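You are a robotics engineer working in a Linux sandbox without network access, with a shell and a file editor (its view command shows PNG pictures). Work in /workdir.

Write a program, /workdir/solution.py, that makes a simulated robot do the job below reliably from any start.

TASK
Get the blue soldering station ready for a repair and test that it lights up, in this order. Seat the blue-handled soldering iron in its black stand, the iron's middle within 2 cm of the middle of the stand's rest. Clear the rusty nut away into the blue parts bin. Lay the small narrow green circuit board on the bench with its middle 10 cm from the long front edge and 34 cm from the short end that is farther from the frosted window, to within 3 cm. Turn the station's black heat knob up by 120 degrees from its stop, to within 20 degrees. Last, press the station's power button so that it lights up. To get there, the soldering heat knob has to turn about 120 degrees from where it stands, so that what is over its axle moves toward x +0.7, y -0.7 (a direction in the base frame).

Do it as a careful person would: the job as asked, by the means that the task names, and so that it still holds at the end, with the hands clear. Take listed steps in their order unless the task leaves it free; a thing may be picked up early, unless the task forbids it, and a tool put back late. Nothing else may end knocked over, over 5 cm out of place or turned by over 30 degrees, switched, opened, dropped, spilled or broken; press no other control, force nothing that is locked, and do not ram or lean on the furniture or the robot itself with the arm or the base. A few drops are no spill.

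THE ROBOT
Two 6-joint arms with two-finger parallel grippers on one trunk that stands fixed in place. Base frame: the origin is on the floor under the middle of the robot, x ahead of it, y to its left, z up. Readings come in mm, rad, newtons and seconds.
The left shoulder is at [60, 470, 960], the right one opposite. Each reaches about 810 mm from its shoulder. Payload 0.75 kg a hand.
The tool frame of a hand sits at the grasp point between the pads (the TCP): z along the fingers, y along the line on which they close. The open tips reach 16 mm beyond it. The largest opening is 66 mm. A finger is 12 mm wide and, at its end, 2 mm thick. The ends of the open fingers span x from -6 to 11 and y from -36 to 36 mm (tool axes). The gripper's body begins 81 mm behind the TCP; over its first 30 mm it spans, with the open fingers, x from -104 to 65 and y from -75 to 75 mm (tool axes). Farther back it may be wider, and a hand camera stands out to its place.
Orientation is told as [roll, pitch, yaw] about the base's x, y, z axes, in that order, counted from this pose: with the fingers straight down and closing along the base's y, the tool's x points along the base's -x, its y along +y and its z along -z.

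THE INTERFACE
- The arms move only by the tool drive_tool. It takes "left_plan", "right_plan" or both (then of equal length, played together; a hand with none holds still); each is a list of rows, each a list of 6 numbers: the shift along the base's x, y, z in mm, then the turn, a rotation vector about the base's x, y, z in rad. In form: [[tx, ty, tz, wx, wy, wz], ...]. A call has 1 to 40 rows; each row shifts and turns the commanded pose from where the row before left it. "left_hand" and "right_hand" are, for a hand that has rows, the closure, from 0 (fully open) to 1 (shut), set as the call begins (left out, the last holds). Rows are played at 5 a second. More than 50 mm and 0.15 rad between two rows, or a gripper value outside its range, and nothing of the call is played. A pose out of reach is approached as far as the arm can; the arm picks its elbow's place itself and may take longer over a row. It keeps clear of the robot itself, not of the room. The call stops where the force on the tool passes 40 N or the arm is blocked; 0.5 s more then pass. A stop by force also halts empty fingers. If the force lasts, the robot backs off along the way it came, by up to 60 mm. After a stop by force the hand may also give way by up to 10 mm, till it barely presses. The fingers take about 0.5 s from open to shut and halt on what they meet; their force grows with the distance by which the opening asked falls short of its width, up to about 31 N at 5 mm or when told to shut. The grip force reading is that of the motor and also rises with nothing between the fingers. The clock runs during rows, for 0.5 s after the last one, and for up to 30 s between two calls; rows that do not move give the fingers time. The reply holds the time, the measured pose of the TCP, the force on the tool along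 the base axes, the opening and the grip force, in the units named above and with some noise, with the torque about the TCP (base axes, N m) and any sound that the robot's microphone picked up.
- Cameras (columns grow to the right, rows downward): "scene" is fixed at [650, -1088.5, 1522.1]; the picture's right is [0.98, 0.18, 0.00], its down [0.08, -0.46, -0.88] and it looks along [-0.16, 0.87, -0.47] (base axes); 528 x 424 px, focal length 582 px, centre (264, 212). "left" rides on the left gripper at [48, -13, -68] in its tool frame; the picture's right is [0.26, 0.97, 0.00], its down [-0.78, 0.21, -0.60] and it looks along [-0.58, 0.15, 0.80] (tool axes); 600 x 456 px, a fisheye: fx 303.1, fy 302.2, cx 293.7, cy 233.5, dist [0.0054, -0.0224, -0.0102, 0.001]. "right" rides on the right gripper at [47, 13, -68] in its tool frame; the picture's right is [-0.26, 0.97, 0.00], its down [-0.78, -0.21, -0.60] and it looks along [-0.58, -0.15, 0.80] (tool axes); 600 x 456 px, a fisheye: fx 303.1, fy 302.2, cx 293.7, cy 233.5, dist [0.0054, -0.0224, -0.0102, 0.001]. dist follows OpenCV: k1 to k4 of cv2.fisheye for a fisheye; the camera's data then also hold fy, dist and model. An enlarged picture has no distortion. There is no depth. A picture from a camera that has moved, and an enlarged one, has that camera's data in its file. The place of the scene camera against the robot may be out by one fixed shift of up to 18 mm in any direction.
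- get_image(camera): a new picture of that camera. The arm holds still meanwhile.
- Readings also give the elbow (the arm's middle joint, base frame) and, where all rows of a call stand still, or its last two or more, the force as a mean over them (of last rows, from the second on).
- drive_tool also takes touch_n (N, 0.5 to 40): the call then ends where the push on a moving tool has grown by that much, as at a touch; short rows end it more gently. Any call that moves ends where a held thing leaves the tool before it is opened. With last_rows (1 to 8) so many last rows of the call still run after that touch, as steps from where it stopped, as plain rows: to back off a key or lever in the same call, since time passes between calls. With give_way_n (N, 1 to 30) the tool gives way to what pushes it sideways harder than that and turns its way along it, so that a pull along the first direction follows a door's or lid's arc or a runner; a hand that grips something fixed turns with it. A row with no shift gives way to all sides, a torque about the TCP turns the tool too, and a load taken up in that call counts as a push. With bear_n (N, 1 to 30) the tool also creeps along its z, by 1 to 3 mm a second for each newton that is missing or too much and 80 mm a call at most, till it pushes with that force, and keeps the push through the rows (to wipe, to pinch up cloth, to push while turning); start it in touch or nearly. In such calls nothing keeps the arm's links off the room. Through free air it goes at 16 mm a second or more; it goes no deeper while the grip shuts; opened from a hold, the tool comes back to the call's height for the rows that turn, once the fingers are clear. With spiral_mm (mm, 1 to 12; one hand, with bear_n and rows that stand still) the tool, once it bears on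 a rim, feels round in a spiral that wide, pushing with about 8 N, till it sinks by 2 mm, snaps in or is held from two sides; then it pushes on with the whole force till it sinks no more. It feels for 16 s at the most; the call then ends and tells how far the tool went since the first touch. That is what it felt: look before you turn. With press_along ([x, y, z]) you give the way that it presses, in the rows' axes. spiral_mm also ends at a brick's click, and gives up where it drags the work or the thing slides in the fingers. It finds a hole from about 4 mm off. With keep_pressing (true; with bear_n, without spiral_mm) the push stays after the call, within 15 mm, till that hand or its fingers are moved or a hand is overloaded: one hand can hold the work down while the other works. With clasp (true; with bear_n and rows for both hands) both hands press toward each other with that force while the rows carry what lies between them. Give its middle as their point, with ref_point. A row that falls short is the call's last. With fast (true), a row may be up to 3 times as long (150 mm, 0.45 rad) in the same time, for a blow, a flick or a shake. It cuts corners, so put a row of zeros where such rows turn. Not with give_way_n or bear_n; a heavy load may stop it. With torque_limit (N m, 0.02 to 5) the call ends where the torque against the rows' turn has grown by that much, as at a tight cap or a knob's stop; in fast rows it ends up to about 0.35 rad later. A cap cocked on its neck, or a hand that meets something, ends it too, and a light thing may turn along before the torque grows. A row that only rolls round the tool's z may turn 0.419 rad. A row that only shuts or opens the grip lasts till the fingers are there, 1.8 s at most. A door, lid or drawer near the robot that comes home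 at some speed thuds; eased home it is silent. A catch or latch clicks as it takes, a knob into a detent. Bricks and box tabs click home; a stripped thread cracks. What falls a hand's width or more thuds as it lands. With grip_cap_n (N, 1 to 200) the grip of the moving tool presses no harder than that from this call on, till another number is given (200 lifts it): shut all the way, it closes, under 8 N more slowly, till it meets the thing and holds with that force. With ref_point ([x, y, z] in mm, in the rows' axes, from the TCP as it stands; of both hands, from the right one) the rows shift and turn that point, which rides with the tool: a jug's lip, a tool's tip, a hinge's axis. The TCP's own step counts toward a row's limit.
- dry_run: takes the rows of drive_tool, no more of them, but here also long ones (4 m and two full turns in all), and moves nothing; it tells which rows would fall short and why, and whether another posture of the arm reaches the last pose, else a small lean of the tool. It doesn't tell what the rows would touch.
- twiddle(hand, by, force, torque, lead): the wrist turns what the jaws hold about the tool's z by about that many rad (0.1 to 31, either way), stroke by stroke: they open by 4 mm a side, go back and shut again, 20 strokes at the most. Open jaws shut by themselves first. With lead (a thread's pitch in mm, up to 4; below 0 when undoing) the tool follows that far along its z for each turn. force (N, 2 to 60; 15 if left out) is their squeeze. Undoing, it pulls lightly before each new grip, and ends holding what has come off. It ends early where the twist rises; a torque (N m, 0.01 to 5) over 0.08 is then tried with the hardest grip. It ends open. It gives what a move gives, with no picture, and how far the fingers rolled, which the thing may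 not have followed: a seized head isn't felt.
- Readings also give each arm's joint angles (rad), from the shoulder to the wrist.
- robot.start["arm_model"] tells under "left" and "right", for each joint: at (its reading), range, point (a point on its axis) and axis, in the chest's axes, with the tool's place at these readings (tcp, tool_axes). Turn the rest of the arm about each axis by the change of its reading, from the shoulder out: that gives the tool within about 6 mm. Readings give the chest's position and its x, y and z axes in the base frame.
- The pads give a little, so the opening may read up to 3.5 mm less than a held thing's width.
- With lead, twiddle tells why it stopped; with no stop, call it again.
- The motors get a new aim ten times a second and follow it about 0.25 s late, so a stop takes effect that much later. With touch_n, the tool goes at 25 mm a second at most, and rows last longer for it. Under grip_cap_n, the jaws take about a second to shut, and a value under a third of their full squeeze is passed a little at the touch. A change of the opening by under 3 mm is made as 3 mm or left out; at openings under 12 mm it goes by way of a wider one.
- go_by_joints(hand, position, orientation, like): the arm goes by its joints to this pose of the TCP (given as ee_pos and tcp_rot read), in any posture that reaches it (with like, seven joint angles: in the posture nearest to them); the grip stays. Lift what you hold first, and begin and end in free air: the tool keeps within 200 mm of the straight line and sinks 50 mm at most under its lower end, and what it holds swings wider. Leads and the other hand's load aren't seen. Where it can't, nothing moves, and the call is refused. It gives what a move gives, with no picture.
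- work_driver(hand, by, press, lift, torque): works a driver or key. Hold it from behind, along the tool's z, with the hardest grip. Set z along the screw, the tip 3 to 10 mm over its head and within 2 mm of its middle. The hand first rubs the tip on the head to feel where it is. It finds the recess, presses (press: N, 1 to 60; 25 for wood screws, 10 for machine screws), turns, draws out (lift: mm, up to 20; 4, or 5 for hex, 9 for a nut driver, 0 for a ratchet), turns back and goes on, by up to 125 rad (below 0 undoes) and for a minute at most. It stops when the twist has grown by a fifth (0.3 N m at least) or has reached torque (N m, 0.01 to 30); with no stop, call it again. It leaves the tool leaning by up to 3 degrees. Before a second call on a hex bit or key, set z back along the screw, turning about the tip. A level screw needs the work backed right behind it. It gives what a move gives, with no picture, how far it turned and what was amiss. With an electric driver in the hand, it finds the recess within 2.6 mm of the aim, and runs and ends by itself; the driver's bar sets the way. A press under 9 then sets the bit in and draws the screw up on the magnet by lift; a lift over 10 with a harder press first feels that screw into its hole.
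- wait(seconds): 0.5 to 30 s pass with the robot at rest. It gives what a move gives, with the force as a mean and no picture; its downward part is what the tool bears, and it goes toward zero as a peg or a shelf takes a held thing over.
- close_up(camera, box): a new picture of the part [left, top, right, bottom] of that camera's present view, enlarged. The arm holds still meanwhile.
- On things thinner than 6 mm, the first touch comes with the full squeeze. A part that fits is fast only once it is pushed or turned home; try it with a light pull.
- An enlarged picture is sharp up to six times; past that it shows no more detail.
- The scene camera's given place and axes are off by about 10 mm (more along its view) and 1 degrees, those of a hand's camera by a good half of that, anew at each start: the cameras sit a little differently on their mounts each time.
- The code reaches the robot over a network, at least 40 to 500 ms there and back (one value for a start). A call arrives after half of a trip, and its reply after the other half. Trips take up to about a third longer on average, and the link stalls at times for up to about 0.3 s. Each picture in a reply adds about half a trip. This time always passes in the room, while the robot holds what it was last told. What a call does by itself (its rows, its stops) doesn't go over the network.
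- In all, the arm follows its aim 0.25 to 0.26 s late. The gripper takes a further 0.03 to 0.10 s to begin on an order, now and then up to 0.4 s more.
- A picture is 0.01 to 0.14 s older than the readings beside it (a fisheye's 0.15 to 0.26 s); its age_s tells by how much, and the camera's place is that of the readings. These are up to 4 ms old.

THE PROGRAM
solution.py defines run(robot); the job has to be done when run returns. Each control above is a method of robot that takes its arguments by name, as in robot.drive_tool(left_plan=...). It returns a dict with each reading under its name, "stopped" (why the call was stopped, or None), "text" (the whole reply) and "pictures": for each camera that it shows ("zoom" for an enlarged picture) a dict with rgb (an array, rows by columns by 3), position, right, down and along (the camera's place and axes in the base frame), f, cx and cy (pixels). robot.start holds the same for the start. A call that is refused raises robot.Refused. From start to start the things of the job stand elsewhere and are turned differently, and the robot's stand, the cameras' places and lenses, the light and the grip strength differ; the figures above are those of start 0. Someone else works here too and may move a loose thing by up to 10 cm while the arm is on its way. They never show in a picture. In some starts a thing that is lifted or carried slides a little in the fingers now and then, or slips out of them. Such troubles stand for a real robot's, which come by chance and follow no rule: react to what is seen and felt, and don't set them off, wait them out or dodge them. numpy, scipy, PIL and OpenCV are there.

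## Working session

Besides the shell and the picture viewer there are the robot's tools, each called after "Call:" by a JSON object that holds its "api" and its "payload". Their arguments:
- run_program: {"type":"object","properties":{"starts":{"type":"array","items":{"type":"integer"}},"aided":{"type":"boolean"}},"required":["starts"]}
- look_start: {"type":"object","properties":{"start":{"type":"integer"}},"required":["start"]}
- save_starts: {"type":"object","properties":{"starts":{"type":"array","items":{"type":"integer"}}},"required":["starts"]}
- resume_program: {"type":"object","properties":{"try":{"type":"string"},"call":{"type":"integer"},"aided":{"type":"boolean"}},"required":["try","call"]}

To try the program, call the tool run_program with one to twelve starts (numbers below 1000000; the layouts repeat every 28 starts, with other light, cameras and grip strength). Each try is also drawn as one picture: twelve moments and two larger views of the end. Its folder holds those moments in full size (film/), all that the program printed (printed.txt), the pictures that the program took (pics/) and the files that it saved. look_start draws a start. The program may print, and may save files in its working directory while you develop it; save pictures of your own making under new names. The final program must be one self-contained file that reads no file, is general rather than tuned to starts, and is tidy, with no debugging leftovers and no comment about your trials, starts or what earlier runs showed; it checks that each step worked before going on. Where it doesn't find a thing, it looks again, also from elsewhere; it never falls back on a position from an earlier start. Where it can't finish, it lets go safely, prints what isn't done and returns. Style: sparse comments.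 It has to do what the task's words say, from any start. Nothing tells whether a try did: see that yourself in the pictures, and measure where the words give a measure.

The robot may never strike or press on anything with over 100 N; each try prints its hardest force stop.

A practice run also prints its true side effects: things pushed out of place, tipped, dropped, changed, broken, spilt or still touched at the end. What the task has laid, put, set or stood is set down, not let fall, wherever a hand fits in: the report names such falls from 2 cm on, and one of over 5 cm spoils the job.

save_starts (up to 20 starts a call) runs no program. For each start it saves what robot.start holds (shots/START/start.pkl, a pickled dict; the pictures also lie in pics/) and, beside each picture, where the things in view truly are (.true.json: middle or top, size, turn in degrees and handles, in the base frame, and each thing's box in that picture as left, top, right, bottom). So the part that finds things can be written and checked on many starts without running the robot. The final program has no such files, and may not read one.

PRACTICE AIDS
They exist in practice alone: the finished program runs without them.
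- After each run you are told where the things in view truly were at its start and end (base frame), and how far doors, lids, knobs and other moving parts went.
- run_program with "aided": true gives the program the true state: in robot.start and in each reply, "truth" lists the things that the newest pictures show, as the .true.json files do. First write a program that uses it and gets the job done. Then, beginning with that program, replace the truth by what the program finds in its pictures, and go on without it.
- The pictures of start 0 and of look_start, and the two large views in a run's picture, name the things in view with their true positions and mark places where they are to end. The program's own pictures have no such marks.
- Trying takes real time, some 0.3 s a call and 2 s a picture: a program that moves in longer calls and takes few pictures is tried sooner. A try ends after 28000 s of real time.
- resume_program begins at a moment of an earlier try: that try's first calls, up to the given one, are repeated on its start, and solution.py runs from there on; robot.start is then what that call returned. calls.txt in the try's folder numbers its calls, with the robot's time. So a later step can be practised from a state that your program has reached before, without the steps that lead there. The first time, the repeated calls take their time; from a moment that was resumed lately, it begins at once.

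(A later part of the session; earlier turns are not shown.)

```bash
cd /workdir; ls; ls runs | tail; wc -l src/*.py dev/wrap.py; cat runs/011_start0/trace.txt | head -80
```

```text
dev
pics
runs
shots
solution.py
src
start0
009_start22
009_start24
009_start26
009_start4
009_start6
009_start7
010_start0
010_start4
011_start0
011_start4
   90 src/a_kin.py
  222 src/b_view.py
  255 src/c_things.py
  143 src/d_arm.py
  233 src/e_cell.py
  389 src/f_job.py
   57 dev/wrap.py
 1389 total
4   move right 13 calls 1 at [ 555. -304. 1096.] err [-1.2  1.   0.5] F [-26.  -8. -14.] gap 65.9 
6   move right 7 calls 1 at [ 567. -173. 1078.] err [ 0.3 -2.2 -1.9] F [ 0. -0.  6.] gap 65.9 
8   move right 9 calls 1 at [ 407. -158. 1093.] err [2.7 1.6 2.7] F [20. 18. 10.] gap 65.9 
10   move right 6 calls 1 at [ 393.  -48. 1078.] err [-3.4  2.2 -2.2] F [-19. -24. -14.] gap 65.9 
11 find bin True [ 69.6 400.   62. ] yaw 78 q 0.92 seen 1.00 moved None
11 find stand True [157.8 145.4  31. ] yaw 29 q 0.88 seen 1.00 moved None
11 find iron True [327.3  51.4  11. ] yaw 1 q 0.75 seen 1.00 moved None
11 find nut True [ 50.3 161.4   6. ] yaw 96 q 0.60 seen 1.00 moved None
11 find circuit board True [ 14.4 136.3   3.5] yaw 89 q 0.86 seen 1.00 moved None
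11 iron_way cost 3.2 gap 50 z [ 2.1  0.  -9.8] x [-9.8 -0.2 -2.1]
12   gap 50 -> 50.0 0.0
13   move right 27 calls 1 at [ 550. -275.  964.] err [-0.6 -2.8 -0.1] F [24. 13.  3.] gap 50.0 
14 locate right True jump [-0.9 -0.9  1.7] [-0.5 -0.1 -0.2]
14 find iron True [328.8  51.4  11. ] yaw -1 q 0.81 seen 0.52 moved [1.5 0.  0. ]
16   move right 4 calls 2 at [ 557. -278.  938.] err [ 0.7 -1.4  1. ] F [20. 10.  2.] gap 50.0 
17   move right 4 calls 1 at [ 558. -280.  919.] err [-1.3 -1.  -0.4] F [3. 2. 6.] gap 50.0 
18   gap 0 -> 16.7 31.1
18 seat_way cost 2.5 gap 36 z [-0.3  1.9 -9.8] x [-8.7 -4.9 -0.7]
19   move right 20 calls 1 at [512. -99. 991.] err [2.8 0.2 0.9] F [-25. -21. -11.] gap 16.7 
20 locate right True jump [ 1.  -0.3 -0. ] [-0.  -0.2  0. ]
20 find stand False [157.8 145.4  31. ] yaw 29 q 0.88 seen 1.00 moved [0. 0. 0.]
21   move right 21 calls 1 at [ 510.  -98. 1083.] err [-0.5 -0.8  3.2] F [24. 20. 10.] gap 16.7 
22 locate right True jump [-1.1  1.9 -0.5] [0.6 0.3 0.4]
22 find stand False [157.8 145.4  31. ] yaw 29 q 0.88 seen 1.00 moved [0. 0. 0.]
23   move right 13 calls 1 at [ 410. -115. 1077.] err [ 1.   1.  -2.7] F [17. 17.  6.] gap 16.7 
24 locate right True jump [ 1.1 -0.2 -0.4] [-0.2 -0.3 -0. ]
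24 find stand True [175.8 -93.7  31. ] yaw -61 q 0.69 seen 0.58 moved [  18.  -239.1    0. ]
24 seat_way cost 2.3 gap 36 z [  0.4  -0.5 -10. ] x [-5.2  8.5 -0.7]
25   move right 33 calls 1 at [ 351. -277.  990.] err [-1.9  0.9  0.6] F [13. 11.  2.] gap 16.7 
26 locate right False jump [0. 0. 0.] [0. 0. 0.]
26 find stand False [175.8 -93.7  31. ] yaw -61 q 0.69 seen 0.58 moved [0. 0. 0.]
28   move right 41 calls 2 at [ 353. -277. 1081.] err [0.1 0.9 0.5] F [ 9.  7. -1.] gap 16.7 
29 locate right True jump [-1.6  1.8  0. ] [ 0.4  0.3 -0.2]
29 find stand True [187.5 555.9  31. ] yaw -93 q 0.96 seen 1.00 moved [ 11.7 649.6   0. ]
Traceback (most recent call last):
  File "solution.py", line 1386, in run
    try: _run(p)
         ~~~~^^^
  File "solution.py", line 1328, in run
    job.seat_iron()
    ~~~~~~~~~~~~~^^
  File "solution.py", line 1089, in seat_iron
    way = self.carry(arm, STAND, self.seat_way)
  File "solution.py", line 1025, in carry
    raise Trouble(f"the place for the {NAMES[arm.load.shape]} cannot be reached")
<run_path>.Trouble: the place for the iron cannot be reached

calls 30 real 128 cpu 12
```

```bash
cd /workdir; cat src/a_kin.py src/b_view.py
```

```text
"""Ready the soldering station: iron into its stand, nut into the bin, board to its place, heat up, power on."""
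import functools
import itertools

import cv2
import numpy as np
from scipy.optimize import least_squares
from scipy.sparse.csgraph import connected_components
from scipy.spatial import cKDTree
from scipy.spatial.transform import Rotation

TOP = 900.0
UP = np.array([0.0, 0.0, 1.0])


class Trouble(Exception):
    pass


def unit(v):
    return np.asarray(v, float) / np.linalg.norm(v)


def turn(axis, angle):
    return Rotation.from_rotvec(unit(axis) * angle).as_matrix()


def rotvec(R):
    return Rotation.from_matrix(R).as_rotvec()


def rx(a):
    c, s = np.cos(a), np.sin(a)
    return np.array([[1, 0, 0], [0, c, -s], [0, s, c]])


def ry(a):
    c, s = np.cos(a), np.sin(a)
    return np.array([[c, 0, s], [0, 1, 0], [-s, 0, c]])


def rz(a):
    c, s = np.cos(a), np.sin(a)
    return np.array([[c, -s, 0], [s, c, 0], [0, 0, 1]])


# ---------------------------------------------------------------- kinematics

DOWN = np.diag([-1.0, 1.0, -1.0])
SHOULDER = {"left": np.array([60, 470, 960.0]), "right": np.array([60, -470, 960.0])}
UPPER, KINK, FORE, HAND = np.hypot(60, 300), np.arctan2(60, 300), 300.0, 199.8


def hand_rot(heading, tilt=0.0):
    return rz(heading) @ ry(-tilt) @ DOWN


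def chain(side, q):
    """Elbow, wrist, TCP and tool axes."""
    elbow = SHOULDER[side] + rz(q[0]) @ ry(q[1] + KINK) @ [0, 0, UPPER]
    fore = rz(q[0]) @ ry(q[1] + q[2] - np.pi / 2)
    wrist = elbow + fore[:, 0] * FORE
    R = fore @ rx(q[3]) @ ry(q[4]) @ rx(q[5]) @ ry(np.pi / 2)
    return elbow, wrist, wrist + R[:, 2] * HAND, R


def fk(side, q):
    return chain(side, q)[2:]


def ik(side, p, R):
    w = p - R[:, 2] * HAND - SHOULDER[side]
    cos = (w @ w - UPPER**2 - FORE**2) / (2 * UPPER * FORE)
    if cos >= 1:
        return None
    bend, q0 = np.arccos(cos), np.arctan2(w[1], w[0])
    q1 = np.arctan2(np.hypot(w[0], w[1]), w[2]) - np.arctan2(FORE * np.sin(bend), UPPER + FORE * cos) - KINK
    M = (rz(q0) @ ry(q1 + bend + KINK - np.pi / 2)).T @ R @ ry(-np.pi / 2)
    return np.array([q0, q1, bend + KINK, np.arctan2(M[1, 0], -M[2, 0]),
                     np.arccos(np.clip(M[0, 0], -1, 1)), np.arctan2(M[0, 1], M[0, 2])])


def read_joints(side, reply):
    q = np.array(reply[side + "_joint angles"])[[0, 1, 3, 4, 5, 6]]
    return q * [-1, 1, 1, -1, 1, -1] if side == "left" else q


def read_pose(side, reply):
    R = Rotation.from_euler("xyz", reply[side + "_tcp_rot"]).as_matrix() @ DOWN
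    return np.array(reply[side + "_ee_pos"], float), R


# ---------------------------------------------------------------- cameras

# Cross-sections of a finger in the tool frame: z, x from, x to, y from, y to (y counted from the pad).
FINGER = np.array([[16, -0.4, 9.5, 0, 1.5], [-32, -17, 18.5, 4.2, 23.4], [-52, -27, 27.5, 6, 26], [-70, -27, 27, 7.5, 26]])
FINGERTIP = np.array([[15.1, 14.5, -14], [9.5, 0.2, 16], [-0.4, 0, 16], [-10.6, 2.6, -14]])
MAP_ORIGIN, MAP_SIZE = np.array([120.0, -620.0]), (800, 900)


def blur(image, sigma):
    return cv2.GaussianBlur(np.asarray(image, np.float32), (0, 0), sigma)


def morph(mask, op, size):
    kernel = cv2.getStructuringElement(cv2.MORPH_ELLIPSE, (size, size))
    return cv2.morphologyEx(mask.astype(np.uint8), op, kernel) > 0


def wire(corners, n=5):
    """Points along all lines between the corners, since a fisheye bends them."""
    return np.concatenate([np.linspace(a, b, n) for a, b in itertools.combinations(np.asarray(corners, float), 2)])


class Camera:
    """A hand's fisheye: its lens, its place on the hand and the colour in which it sees the bench."""

    def __init__(self, picture, tool):
        self.f = np.array([picture["f"], picture["fy"]])
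        self.centre = np.array([picture["cx"], picture["cy"]])
        self.angle = np.linspace(0, 1.45, 300)
        self.radius = self.angle * np.polyval([*picture["dist"][::-1], 1], self.angle**2)
        height, width = picture["rgb"].shape[:2]
        grid = np.dstack(np.meshgrid(np.arange(width), np.arange(height)))
        self.disc = np.linalg.norm((grid - self.centre) / self.f, axis=2) < 1.02
        axes = Rotation.from_matrix(np.c_[picture["right"], picture["down"], picture["along"]]).as_matrix()
        self.p, self.R = tool[1].T @ (picture["position"] - tool[0]), tool[1].T @ axes
        self.tint = None

    def pixel(self, X):
        r = np.hypot(X[..., 0], X[..., 1]) + 1e-9
        scale = np.interp(np.arctan2(r, X[..., 2]), self.angle, self.radius, right=4) / r
        return self.centre + self.f * X[..., :2] * scale[..., None]

    def ray(self, pixel):
        xy = (pixel - self.centre) / self.f
        r = np.linalg.norm(xy, axis=-1, keepdims=True) + 1e-9
        angle = np.interp(r, self.radius, self.angle)
        return np.concatenate([np.sin(angle) * xy / r, np.cos(angle)], -1)

    def calibrate(self, images, gap):
        """Fit the mount to the open fingers, the only thing that is dark in all the images."""
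        light = np.max([blur(image.max(2), 0.7) for image in images], 0)
        level = (np.percentile(light[100:330, 100:500], 10) + np.median(light[100:200, 200:400])) / 2
        dark = np.zeros(light.shape, np.uint8)
        dark[40:330, 60:540] = morph(light < level, cv2.MORPH_OPEN, 3)[40:330, 60:540]
        contours = sorted(cv2.findContours(dark, cv2.RETR_EXTERNAL, cv2.CHAIN_APPROX_NONE)[0], key=cv2.contourArea)[-2:]
        tips = []
        for contour, s in zip(sorted((c[:, 0] for c in contours), key=lambda c: c[:, 0].mean()), (-1, 1)):
            apex = contour[np.argmax(contour @ [-s, -0.9])]
            model = (FINGERTIP + [0, gap / 2, 0]) * [1, s, 1]
            model = np.array([np.interp(np.linspace(0, 3, 10), range(4), axis) for axis in model.T]).T
            tips.append((contour[np.linalg.norm(contour - apex, axis=1) < 62], model))

        def mount(x):
            return self.p + x[:3], Rotation.from_rotvec(x[3:] / 100).as_matrix() @ self.R

        def misfit(x):
            p, R = mount(x)
            out = []
            for seen, model in tips:
                line = self.pixel((model - p) @ R)
                step, off = np.diff(line, axis=0), seen[:, None] - line[:-1]
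                off = off - np.clip((off * step).sum(-1) / (step**2).sum(-1), 0, 1)[..., None] * step
                signed = np.linalg.norm(off, axis=-1) * np.sign(off[..., 0] * step[:, 1] - off[..., 1] * step[:, 0])
                out.append(signed[np.arange(len(seen)), np.abs(signed).argmin(1)])
            return np.concatenate(out + [x[:3] * 0.6, x[3:] * 3])

        fit = least_squares(misfit, least_squares(misfit, np.zeros(6)).x, loss="soft_l1")
        if len(tips) < 2 or np.median(np.abs(fit.fun)) > 1:
            return False
        self.p, self.R = mount(fit.x)
        return True

    def learn_tint(self, images):
        rgb = np.concatenate([blur(image, 1.5)[self.disc][::7] for image in images]) + 2
        rgb = rgb[rgb[:, 1] > 0.6 * np.percentile(rgb[:, 1], 90)]
        chroma = np.log(rgb[:, [0, 2]] / rgb[:, [1]])
        warmth = chroma[:, 0] - chroma[:, 1]
        self.tint = np.median(chroma[warmth > np.percentile(warmth, 75)], 0)
        for _ in range(5):
            self.tint = np.median(chroma[np.linalg.norm(chroma - self.tint, axis=1) < 0.08], 0)

    def fingers(self, gap):
        mask = np.zeros(self.disc.shape, np.uint8)
        for s, k in itertools.product((-1, 1), range(len(FINGER) - 1)):
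            corners = [(x, s * (gap / 2 + y), c[0]) for c in FINGER[k:k + 2] for x in c[1:3] for y in c[3:5]]
            outline = cv2.convexHull(self.pixel((wire(corners) - self.p) @ self.R).astype(np.int32))
            cv2.fillConvexPoly(mask, outline, 1)
        return morph(mask, cv2.MORPH_DILATE, 9)


def offset_doubt(side, q, angle, shift):
    """Covariance of joint offsets that turn the hand by about that angle, yet shift the TCP only that far."""
    J = np.array([(fk(side, q + e)[0] - fk(side, q)[0]) / 1e-5 for e in np.eye(6) * 1e-5]).T
    return np.linalg.inv(np.eye(6) / angle**2 + J.T @ J / shift**2)


class View:
    """A picture with its colours told relative to the bench's wood, and the pose it was taken from."""

    def __init__(self, side, camera, image, q, gap, offset):
        self.side, self.camera, self.image, self.q, self.gap = side, camera, image, q, gap
        rgb = blur(image, 0.8) + 2
        self.red, self.blue = np.moveaxis(np.log(rgb[..., [0, 2]] / rgb[..., [1]]) - camera.tint, 2, 0).astype(np.float32)
        woody = (np.abs(blur(self.red, 1.5)) < 0.09) & (np.abs(blur(self.blue, 1.5)) < 0.11) & camera.disc
        fingers = camera.fingers(gap)
        sample = rgb[..., 1][woody & ~fingers]
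        self.light = np.log(rgb[..., 1] / (np.median(sample) if len(sample) > 2000 else 150))
        self.wood = woody & (self.light > -0.6)
        self.seen = camera.disc & ~(fingers & ~morph(self.wood, cv2.MORPH_OPEN, 5))
        self.colours = colours(self)
        self.place(offset)

    def pose(self, offset):
        p, R = fk(self.side, self.q + offset)
        return p + R @ self.camera.p, R @ self.camera.R

    def place(self, offset):
        self.offset = offset
        self.p, self.R = self.pose(offset)

    def pixel(self, X):
        return self.camera.pixel((X - self.p) @ self.R)

    def sample(self, image, X):
        """Values of the image where the points X appear; zero outside the picture."""
        px = np.rint(self.pixel(X)).astype(int)
        x, y = px[..., 0], px[..., 1]
        inside = (x >= 0) & (y >= 0) & (x < image.shape[1]) & (y < image.shape[0])
        return image[y * inside, x * inside] * inside

    def grain(self):
        """The wood's grain seen from above at 1 mm a pixel, and how well each pixel is seen."""
        axes = [MAP_ORIGIN[i] + np.arange(1.5, MAP_SIZE[i], 4) for i in (0, 1)]
        X = np.dstack(np.meshgrid(*axes, [TOP]))
        px = cv2.resize(self.pixel(X).astype(np.float32), MAP_SIZE)
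        footprint = ((X - self.p) ** 2).sum(-1) / (self.p[2] - TOP) / self.camera.f[0]
        footprint = cv2.resize(footprint.astype(np.float32), MAP_SIZE)
        thin = self.light < cv2.morphologyEx(self.light, cv2.MORPH_CLOSE, np.ones((7, 7))) - 0.35
        clean = morph(self.wood & self.seen & ~thin, cv2.MORPH_ERODE, 7).astype(np.uint8)
        mask = (cv2.remap(clean, px, None, cv2.INTER_NEAREST) * (footprint < 3)).astype(np.float32)
        flat = cv2.remap(self.light, px, None, cv2.INTER_LINEAR) * mask
        fine, coarse = (blur(flat, s) / (blur(mask, s) + 1e-4) for s in (1, 4))
        return np.clip((fine - coarse) * mask, -0.05, 0.05), mask / np.maximum(footprint, 0.7) ** 2


def match_grain(first, second, reach, half=20):
    """Patches of the first grain found again in the second: places in both, and the weight of the match."""
    shared = cv2.blur(((first[1] > 0) & (second[1] > 0)).astype(np.float32), (2 * half + 1,) * 2)
    m, found = half + reach + 1, []
    for y, x in np.argwhere(shared[m:-m:half, m:-m:half] > 0.55) * half + m:
        score = cv2.matchTemplate(second[0][y - m:y + m + 1, x - m:x + m + 1],
                                  first[0][y - half:y + half + 1, x - half:x + half + 1], cv2.TM_CCOEFF_NORMED)
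        _, best, _, (i, j) = cv2.minMaxLoc(score[1:-1, 1:-1])
        n = score[j:j + 3, i:i + 3].astype(float)
        twist = (n[2, 2] + n[0, 0] - n[0, 2] - n[2, 0]) / 4
        sharp = -np.array([[n[1, 2] + n[1, 0] - 2 * best, twist], [twist, n[2, 1] + n[0, 1] - 2 * best]])
        if best > 0.4 and n.max() <= best and np.linalg.det(sharp) > 1e-5:
            shift = np.clip(np.linalg.solve(sharp, [n[1, 2] - n[1, 0], n[2, 1] - n[0, 1]]) / 2, -1, 1) + [i - reach, j - reach]
            weight = np.linalg.cholesky(sharp * 6 / (1.05 - best)).T
            found.append([*(MAP_ORIGIN + [x, y]), *(MAP_ORIGIN + [x, y] + shift), *weight.ravel()])
    found = np.reshape(found, (-1, 8))
    return found[:, :2], found[:, 2:4], found[:, 4:].reshape(-1, 2, 2)


def align(views, cov, reaches, bench=None):
    """Find the joint offsets at which the views' grain agrees, with each other or with the bench's map.

    Returns their covariance and the share of patches that agree."""
    prior = np.concatenate([view.offset for view in views])
    x, info = prior.copy(), np.linalg.inv(cov)

    def rays(view, xy):
        return (np.c_[xy, np.full(len(xy), TOP)] - view.p) @ view.R

    def land(pose, ray):
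        ray = ray @ pose[1].T
        return pose[0][:2] + ray[:, :2] * (TOP - pose[0][2]) / ray[:, 2:]

    def misfit(x):
        poses = [view.pose(offset) for view, offset in zip(views, x.reshape(-1, 6))]
        out = []
        for a, b, ray_a, ray_b, weight in links:
            gap = land(poses[a], ray_a) - (land(poses[b], ray_b) if b is not None else ray_b)
            scale = np.mean([(views[k].p[2] - TOP) / (poses[k][0][2] - TOP) for k in (a, b) if k is not None])
            out.append(np.einsum("nij,nj->ni", weight, gap) * scale)
        return np.concatenate(out)

    for reach in reaches:
        grains, links = [view.grain() for view in views], []
        for a, view in enumerate(views):
            for b in [None] if bench else range(a):
                here, there, weight = match_grain(grains[a], bench or grains[b], reach)
                links.append((a, b, rays(view, here), there if bench else rays(views[b], there), weight))
        if sum(len(link[2]) for link in links) < 8:
            return cov, 0.0
        for spread in np.geomspace(reach / 2, max(reach / 12, 0.8), 8):
            r = misfit(x)
            J = np.array([(misfit(x + e) - r).ravel() / 1e-5 for e in np.eye(len(x)) * 1e-5]).T
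            trust = np.repeat(1 / (1 + (r**2).sum(1) / spread**2) ** 2, 2) / spread**2
            H = J.T @ (J * trust[:, None]) + info
            x = x - np.linalg.solve(H, J.T @ (trust * r.ravel()) + info @ (x - prior))
        for view, offset in zip(views, x.reshape(-1, 6)):
            view.place(offset)
    return np.linalg.inv(H), np.mean(np.linalg.norm(misfit(x), axis=1) < 1.2)


def merge_grain(views):
    grains = [view.grain() for view in views]
    weight = sum(w for _, w in grains)
    return sum(g * w for g, w in grains) / (weight + 1e-6), weight
```

```bash
cd /workdir; cat src/c_things.py
```

```text
# ---------------------------------------------------------------- finding things

def colours(view):
    red, blue, light = view.red, view.blue, view.light
    bluish = (blue - red > np.where(light < -1, 0.75, 0.52)) & (blue > 0.22) & (light > -2)
    grey = (np.abs(red + 0.1) < 0.2) & (np.abs(blue - 0.18) < 0.27) & ~view.wood & ~bluish
    brown = (red > 0.08) & (blue < 0.2) & (light < -0.55) & (light > -2)
    return {"wood": view.wood, "green": (red < -0.3) & (blue < 0.12), "brown": brown,
            "steel": bluish & (blue < 0.26 - 0.7 * red), "navy": bluish & (blue >= 0.26 - 0.7 * red),
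            "dark": (grey & (light < -0.6) | (light <= -2)) & ~brown, "pale": grey & (light >= -0.6)}


def box(x, y, z):
    return np.array(list(itertools.product(x, y, z)), float)


def rod(sections, n=12):
    """A round body along x, from (x, radius) pairs."""
    angles = np.arange(n) * 2 * np.pi / n
    return np.array([(x, r * np.cos(a), r * np.sin(a)) for x, r in sections for a in angles])


def mirrored(corners):
    return [np.array(corners, float) * [1, s, 1] for s in (-1, 1)]


class Shape:
    """Convex parts, each with a score for every colour that may show where it appears."""

    def __init__(self, height, footprint, turns, solids, *layers):
        self.height, self.footprint, self.turns = height, np.array(footprint, float), turns
        self.solids = np.array(solids, float)
        self.scores = [scores for scores, _ in layers]
        self.parts = [(k + 1, part) for k, (_, parts) in enumerate(layers) for part in parts]
        self.corners = np.concatenate([part for _, part in self.parts])
        self.radius = np.linalg.norm(self.corners, axis=1).max()


FOREIGN = {"wood": -1, "pale": -1, "green": -1, "brown": -1, "steel": -1, "navy": -1}
V_PLATES = [[(x + t, y, z) for t in (-2, 2) for y, z in ((0, -22), (22, -22), (22, 17), (0, -4))] for x in (-29, 26)]

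IRON = Shape(11, (-101, 15, 10), 2, [[(-101, -11, -11), (15, 11, 11)], [(15, -4, -4), (103, 4, 4)]],
             ({**FOREIGN, "steel": 1, "navy": 0, "pale": -0.3},
              [rod([(-101, 5), (-89, 10), (5, 10)]), rod([(5, 10), (11, 11.5), (15, 11.5)])]),
             ({"dark": 1.5, "wood": -1, "steel": -1}, [rod([(-114, 2.5), (-103, 2.5)], 6)]))
STAND = Shape(31, (-46, 104, 35), 2,
              [[(-46, -35, -31), (104, 35, -21)], [(-31, -22, -21), (-27, 22, 18)], [(24, -22, -21), (28, 22, 18)]],
              ({**FOREIGN, "dark": 1, "steel": 0, "brown": 0}, [box((-46, 104), (-35, 35), (-31, -21))]),
              ({"dark": 1, "pale": 3, "brown": 1, "wood": -1}, [half for plate in V_PLATES for half in mirrored(plate)]))
NUT = Shape(6, (-11, 11, 11), 1, [[(-11, -11, -6), (11, 11, 6)]],
            ({**FOREIGN, "brown": 1, "dark": 0.2}, [rod([(-6, 12), (6, 12)], 6)[:, [1, 2, 0]]]))
BOARD = Shape(3.5, (-42, 42, 10), 1, [[(-42.5, -10, -3.5), (42.5, 10, 3.5)]],
              ({**FOREIGN, "green": 1, "pale": 0.3}, [box((-42.5, 42.5), (-10, 10), (1.5, 3.5))]))
BIN = Shape(62, (-117, 117, 75), 2,
            [[(-117, -75, -62), (117, 75, -59)], [(-117, -75, -62), (117, -68, 63)], [(-117, 68, -62), (117, 75, 63)],
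             [(-117, -75, -62), (-110, 75, 63)], [(110, -75, -62), (117, 75, 3)]],
            ({**FOREIGN, "navy": 1, "steel": 0.2},
             [box((-113, 113), (-71, 71), (-62, 0)), box((-116, -112), (-75, 75), (0, 63)),
              *mirrored([(x, y, z) for y in (70, 75) for x, z in ((-113, 0), (113, 0), (116, 63), (-116, 63))])]))
STATION = Shape(26, (0, 150, 65), 2, [[(0, -65, -26), (150, 65, 69)], [(-15, -37, -11), (0, -15, 11)]],
                ({**FOREIGN, "steel": 1, "navy": 0, "pale": -0.3}, [box((0, 150), (-65, 65), (-26, 69))]),
                ({**FOREIGN, "pale": 1, "dark": -0.3, "steel": -0.3}, [box((0, 0), (-63, 63), (-24, 67))]),
                ({"dark": 2, "pale": -2, "wood": -2}, [rod([(-15, 10.5), (0, 11)]) + [0, -26, 0], rod([(-2, 8), (0, 8)]) + [0, 34, 0],
                                                      box((0, 0), (-13, 45), (27, 47))]))


class Thing:
    def __init__(self, shape, p, R, score=0.0, quality=0.0, seen=0.0):
        self.shape, self.p, self.R = shape, np.asarray(p, float), R
        self.score, self.quality, self.seen = score, quality, seen

    def world(self, X):
        return self.p + np.asarray(X) @ self.R.T


def evidence(view, scores):
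    return (sum(view.colours[name] * np.float32(score) for name, score in scores.items()) * view.seen).astype(np.float32)


class Cutout:
    """A view's evidence for a shape, redrawn without distortion around the place where it is expected."""

    def __init__(self, view, shape, centre, size=160):
        distance = np.linalg.norm(centre - view.p)
        z = (centre - view.p) / distance
        x = unit(np.cross(view.R[:, 1], z))
        reach = np.tan(min(np.arcsin(min((1.1 * shape.radius + 15) / distance, 1)), 1.1))
        self.p, self.R, self.f, self.size = view.p, np.c_[x, np.cross(z, x), z], size / 2 / reach, size
        self.weight = (distance / self.f) ** 2 * 200 / max(distance, 120)
        grid = (np.arange(size) - size / 2) / self.f
        px = view.pixel(view.p + np.dstack(np.meshgrid(grid, grid, [1.0])) @ self.R.T).astype(np.float32)
        layers = [evidence(view, scores) for scores in shape.scores] + [view.seen.astype(np.float32)]
        *self.layers, self.seen = [cv2.remap(layer, px, None, cv2.INTER_LINEAR) for layer in layers]

    def draw(self, shape, p, R):
        label = np.zeros((self.size, self.size), np.uint8)
        for layer, part in shape.parts:
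            X = (part @ R.T + p - self.p) @ self.R
            px = X[:, :2] / np.maximum(X[:, 2:], 10) * self.f + self.size / 2
            cv2.fillConvexPoly(label, cv2.convexHull((px * 16).astype(np.int32)), layer, shift=4)
        return label

    def score(self, shape, p, R):
        label = self.draw(shape, p, R)
        return self.weight * sum(layer[label == k + 1].sum() for k, layer in enumerate(self.layers))


def fit(guess, views, moves=None, first_step=8.0):
    """Shift and turn a thing till its outline fits the views. Each move is a shift and a turn, for about 1 mm."""
    shape = guess.shape
    if moves is None:
        moves = [[*guess.R[:, 0], 0, 0, 0], [*guess.R[:, 1], 0, 0, 0], [0, 0, 0, 0, 0, 1.5 / shape.radius]]
    moves = np.array(moves, float)
    cutouts = [Cutout(view, shape, guess.p) for view in views]
    cutouts = [c for c in cutouts if c.seen[c.draw(shape, guess.p, guess.R) > 0].any()]

    def pose(x):
        return guess.p + x @ moves[:, :3], Rotation.from_rotvec(x @ moves[:, 3:]).as_matrix() @ guess.R

    def score(x):
        return sum(c.score(shape, *pose(x)) for c in cutouts)

    x, step = np.zeros(len(moves)), first_step
    best, ways = score(x), [np.array(w) for w in itertools.product((-1, 0, 1), repeat=len(moves)) if 0 < np.abs(w).sum() < 3]
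    for _ in range(40):
        before = best
        for way in ways:
            value = score(x + step * way)
            if value > best:
                best, x = value, x + step * way
        step /= 1 if best > before else 2
        if step < 0.4:
            break
    shown = [(c, c.seen[c.draw(shape, *pose(x)) > 0]) for c in cutouts]
    area = sum(c.weight * seen.sum() for c, seen in shown)
    return Thing(shape, *pose(x), best, best / (area + 1e-6), max([seen.mean() for _, seen in shown if seen.size], default=0))


def plan_grid(cell, height):
    axes = [MAP_ORIGIN[i] + np.arange(0, MAP_SIZE[i], cell) for i in (0, 1)]
    return np.dstack(np.meshgrid(*axes, [height]))


def search(shape, views, allowed, height, tries=3):
    """The best fit among the places where the plan view at that height resembles the shape's footprint."""
    cell = 2 if shape.radius < 120 else 4
    X = plan_grid(cell, TOP + height)
    votes = sum(view.sample(evidence(view, shape.scores[0]), X) for view in views)
    plan = (votes / (0.3 + sum(view.sample(view.seen, X) * 1.0 for view in views))).astype(np.float32)
    back, front, side = shape.footprint
    middle, length = (front + back) / 2, (front - back) / 2
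    span = np.arange(-(n := int(np.hypot(length, side) + 14) // cell), n + 1) * cell
    yaws, maps = np.arange(0, np.pi, np.pi / 24 if length > 2 * 11 else np.pi), []
    for yaw in yaws:
        local = np.abs(np.dstack(np.meshgrid(span, span)) @ rz(yaw)[:2, :2]) - [length, side]
        inner, ring = local.max(2) <= 0, (local.max(2) > 3) & (local.max(2) < 13)
        maps.append(cv2.filter2D(plan + 1, -1, inner / inner.sum() - 0.8 * ring / ring.sum()))
    strength, found = np.max(maps, 0) * allowed(X), []
    for _ in range(tries):
        at = np.unravel_index(strength.argmax(), strength.shape)
        if strength[at] < 0.3:
            break
        yaw = yaws[np.argmax([m[at] for m in maps])]
        turned = [rz(yaw + k * np.pi) for k in range(shape.turns)] + [rz(yaw + np.pi / 6)] * (len(yaws) == 1)
        fits = [fit(Thing(shape, [*(X[at] - R[:, 0] * middle)[:2], TOP + shape.height], R), views) for R in turned]
        best = max(fits, key=lambda thing: thing.score)
        best.strength = strength[at]
        found.append((best.quality + strength[at], best))
        if found[-1][0] > 1.9:
            break
        strength[np.linalg.norm(X - X[at], axis=2) < length + 10] = 0
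    return max(found, key=lambda pair: pair[0], default=(0, None))[1]


def find_bench(views, station):
    """The corner nearest to the robot, and axes along the long front edge, into the depth and up."""
    X = plan_grid(2, TOP)
    wood = [view.sample(morph(view.wood & view.seen, cv2.MORPH_OPEN, 5), X) for view in views]
    floor = [view.sample(morph(view.colours["pale"] & view.seen, cv2.MORPH_OPEN, 5), X) for view in views]
    rims = [X[morph(w, cv2.MORPH_OPEN, 9) & morph(f, cv2.MORPH_DILATE, 7)] for w, f in zip(wood, floor)]
    core = X[morph(np.sum(wood, 0) - 2 * np.sum(floor, 0) >= 3, cv2.MORPH_OPEN, 21)]

    def edge(normal):
        bins = np.percentile(core @ normal, 3) + np.arange(-200, 30, 1.0)
        count = np.zeros(len(bins) - 1)
        for view, rim in zip(views, rims):
            # From outside, the bench's side and its shelf would pass for its top.
            count += np.histogram(rim @ normal, bins)[0] * np.clip((view.p @ normal - bins[1:]) / 120 + 1, 0, 1)
        count = np.convolve(count, np.ones(7), "same")
        return count.max(), bins[count.argmax()]

    if len(core):
        R = max((rz(np.radians(a) - np.pi / 2) @ station.R for a in np.arange(-15, 15, 0.25)),
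                key=lambda R: edge(R[:, 0])[0] + edge(R[:, 1])[0])
        (end, u), (front, v) = edge(R[:, 0]), edge(R[:, 1])
        if end > 50 and front > 100:
            return R @ [u, v, TOP], R
    return None


def hidden_by(thing, eye, X):
    """Whether the thing's bounding box lies between the eye and the points X."""
    start, way = (eye - thing.p) @ thing.R, (X - eye) @ thing.R + 1e-9
    ends = np.stack([(thing.shape.corners.min(0) - start) / way, (thing.shape.corners.max(0) - start) / way])
    near, far = ends.min(0).max(-1), ends.max(0).min(-1)
    return (near < far) & (near < 1)


def distance_to(thing, X, first=0):
    """Signed distance from the thing's solid boxes."""
    local = (X - thing.p) @ thing.R
    out = []
    for low, high in thing.shape.solids[first:]:
        beyond = np.maximum(low - local, local - high)
        out.append(np.linalg.norm(np.maximum(beyond, 0), axis=-1) + np.minimum(beyond.max(-1), 0))
    return np.min(out, 0)


def outline(view, things):
    mask = np.zeros(view.seen.shape, np.uint8)
    for thing in things:
        for _, part in thing.shape.parts:
            px = view.pixel(thing.world(wire(box(*zip(part.min(0), part.max(0))))))
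            if np.abs(px).max() < 1200:
                cv2.fillConvexPoly(mask, cv2.convexHull(px.astype(np.int32)), 1)
    return mask > 0


def trace_lead(views, corner, axes, things):
    """Points that look like a thin dark line from several places, and like nothing else from any."""
    grid = np.stack(np.meshgrid(np.arange(-40, 420, 4.0), np.arange(-100, 420, 4.0), np.arange(2, 165, 4.0)), -1)
    X = (corner + grid.reshape(-1, 3) @ axes.T).astype(np.float32)
    masks = []
    for view in views:
        dark = view.colours["dark"] & view.seen
        closed = cv2.morphologyEx(np.where(view.seen, view.light, -3).astype(np.float32), cv2.MORPH_CLOSE, np.ones((19, 19)))
        thin = dark & (view.light < closed - 0.45) & ~outline(view, [t for t in things if t.shape in (STAND, NUT, STATION)])
        clear = view.seen & ~morph(dark, cv2.MORPH_DILATE, 7)
        X = X[~view.sample(clear & view.wood, X)]
        masks.append((morph(thin, cv2.MORPH_DILATE, 5), clear))
    votes, sight = np.zeros(len(X)), np.zeros(X.shape)
    for view, (thin, clear) in zip(views, masks):
        shown = ~np.any([hidden_by(thing, view.p, X) for thing in things], 0)
        hit = view.sample(thin, X)
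        votes += hit - 100.0 * (view.sample(clear, X) & shown)
        sight += hit[:, None] * (X - view.p) / np.linalg.norm(X - view.p, axis=1, keepdims=True)
    keep = (votes >= 2) & (np.linalg.norm(sight, axis=1) < 0.985 * votes)
    X = X[keep & (np.min([distance_to(thing, X) for thing in things], 0) > 5)]
    if not len(X):
        return X
    _, label = connected_components(cKDTree(X).sparse_distance_matrix(cKDTree(X), 11), directed=False)
    long = [k for k in np.unique(label) if np.linalg.norm(np.ptp(X[label == k], axis=0)) > 45]
    return X[np.isin(label, long)]
```

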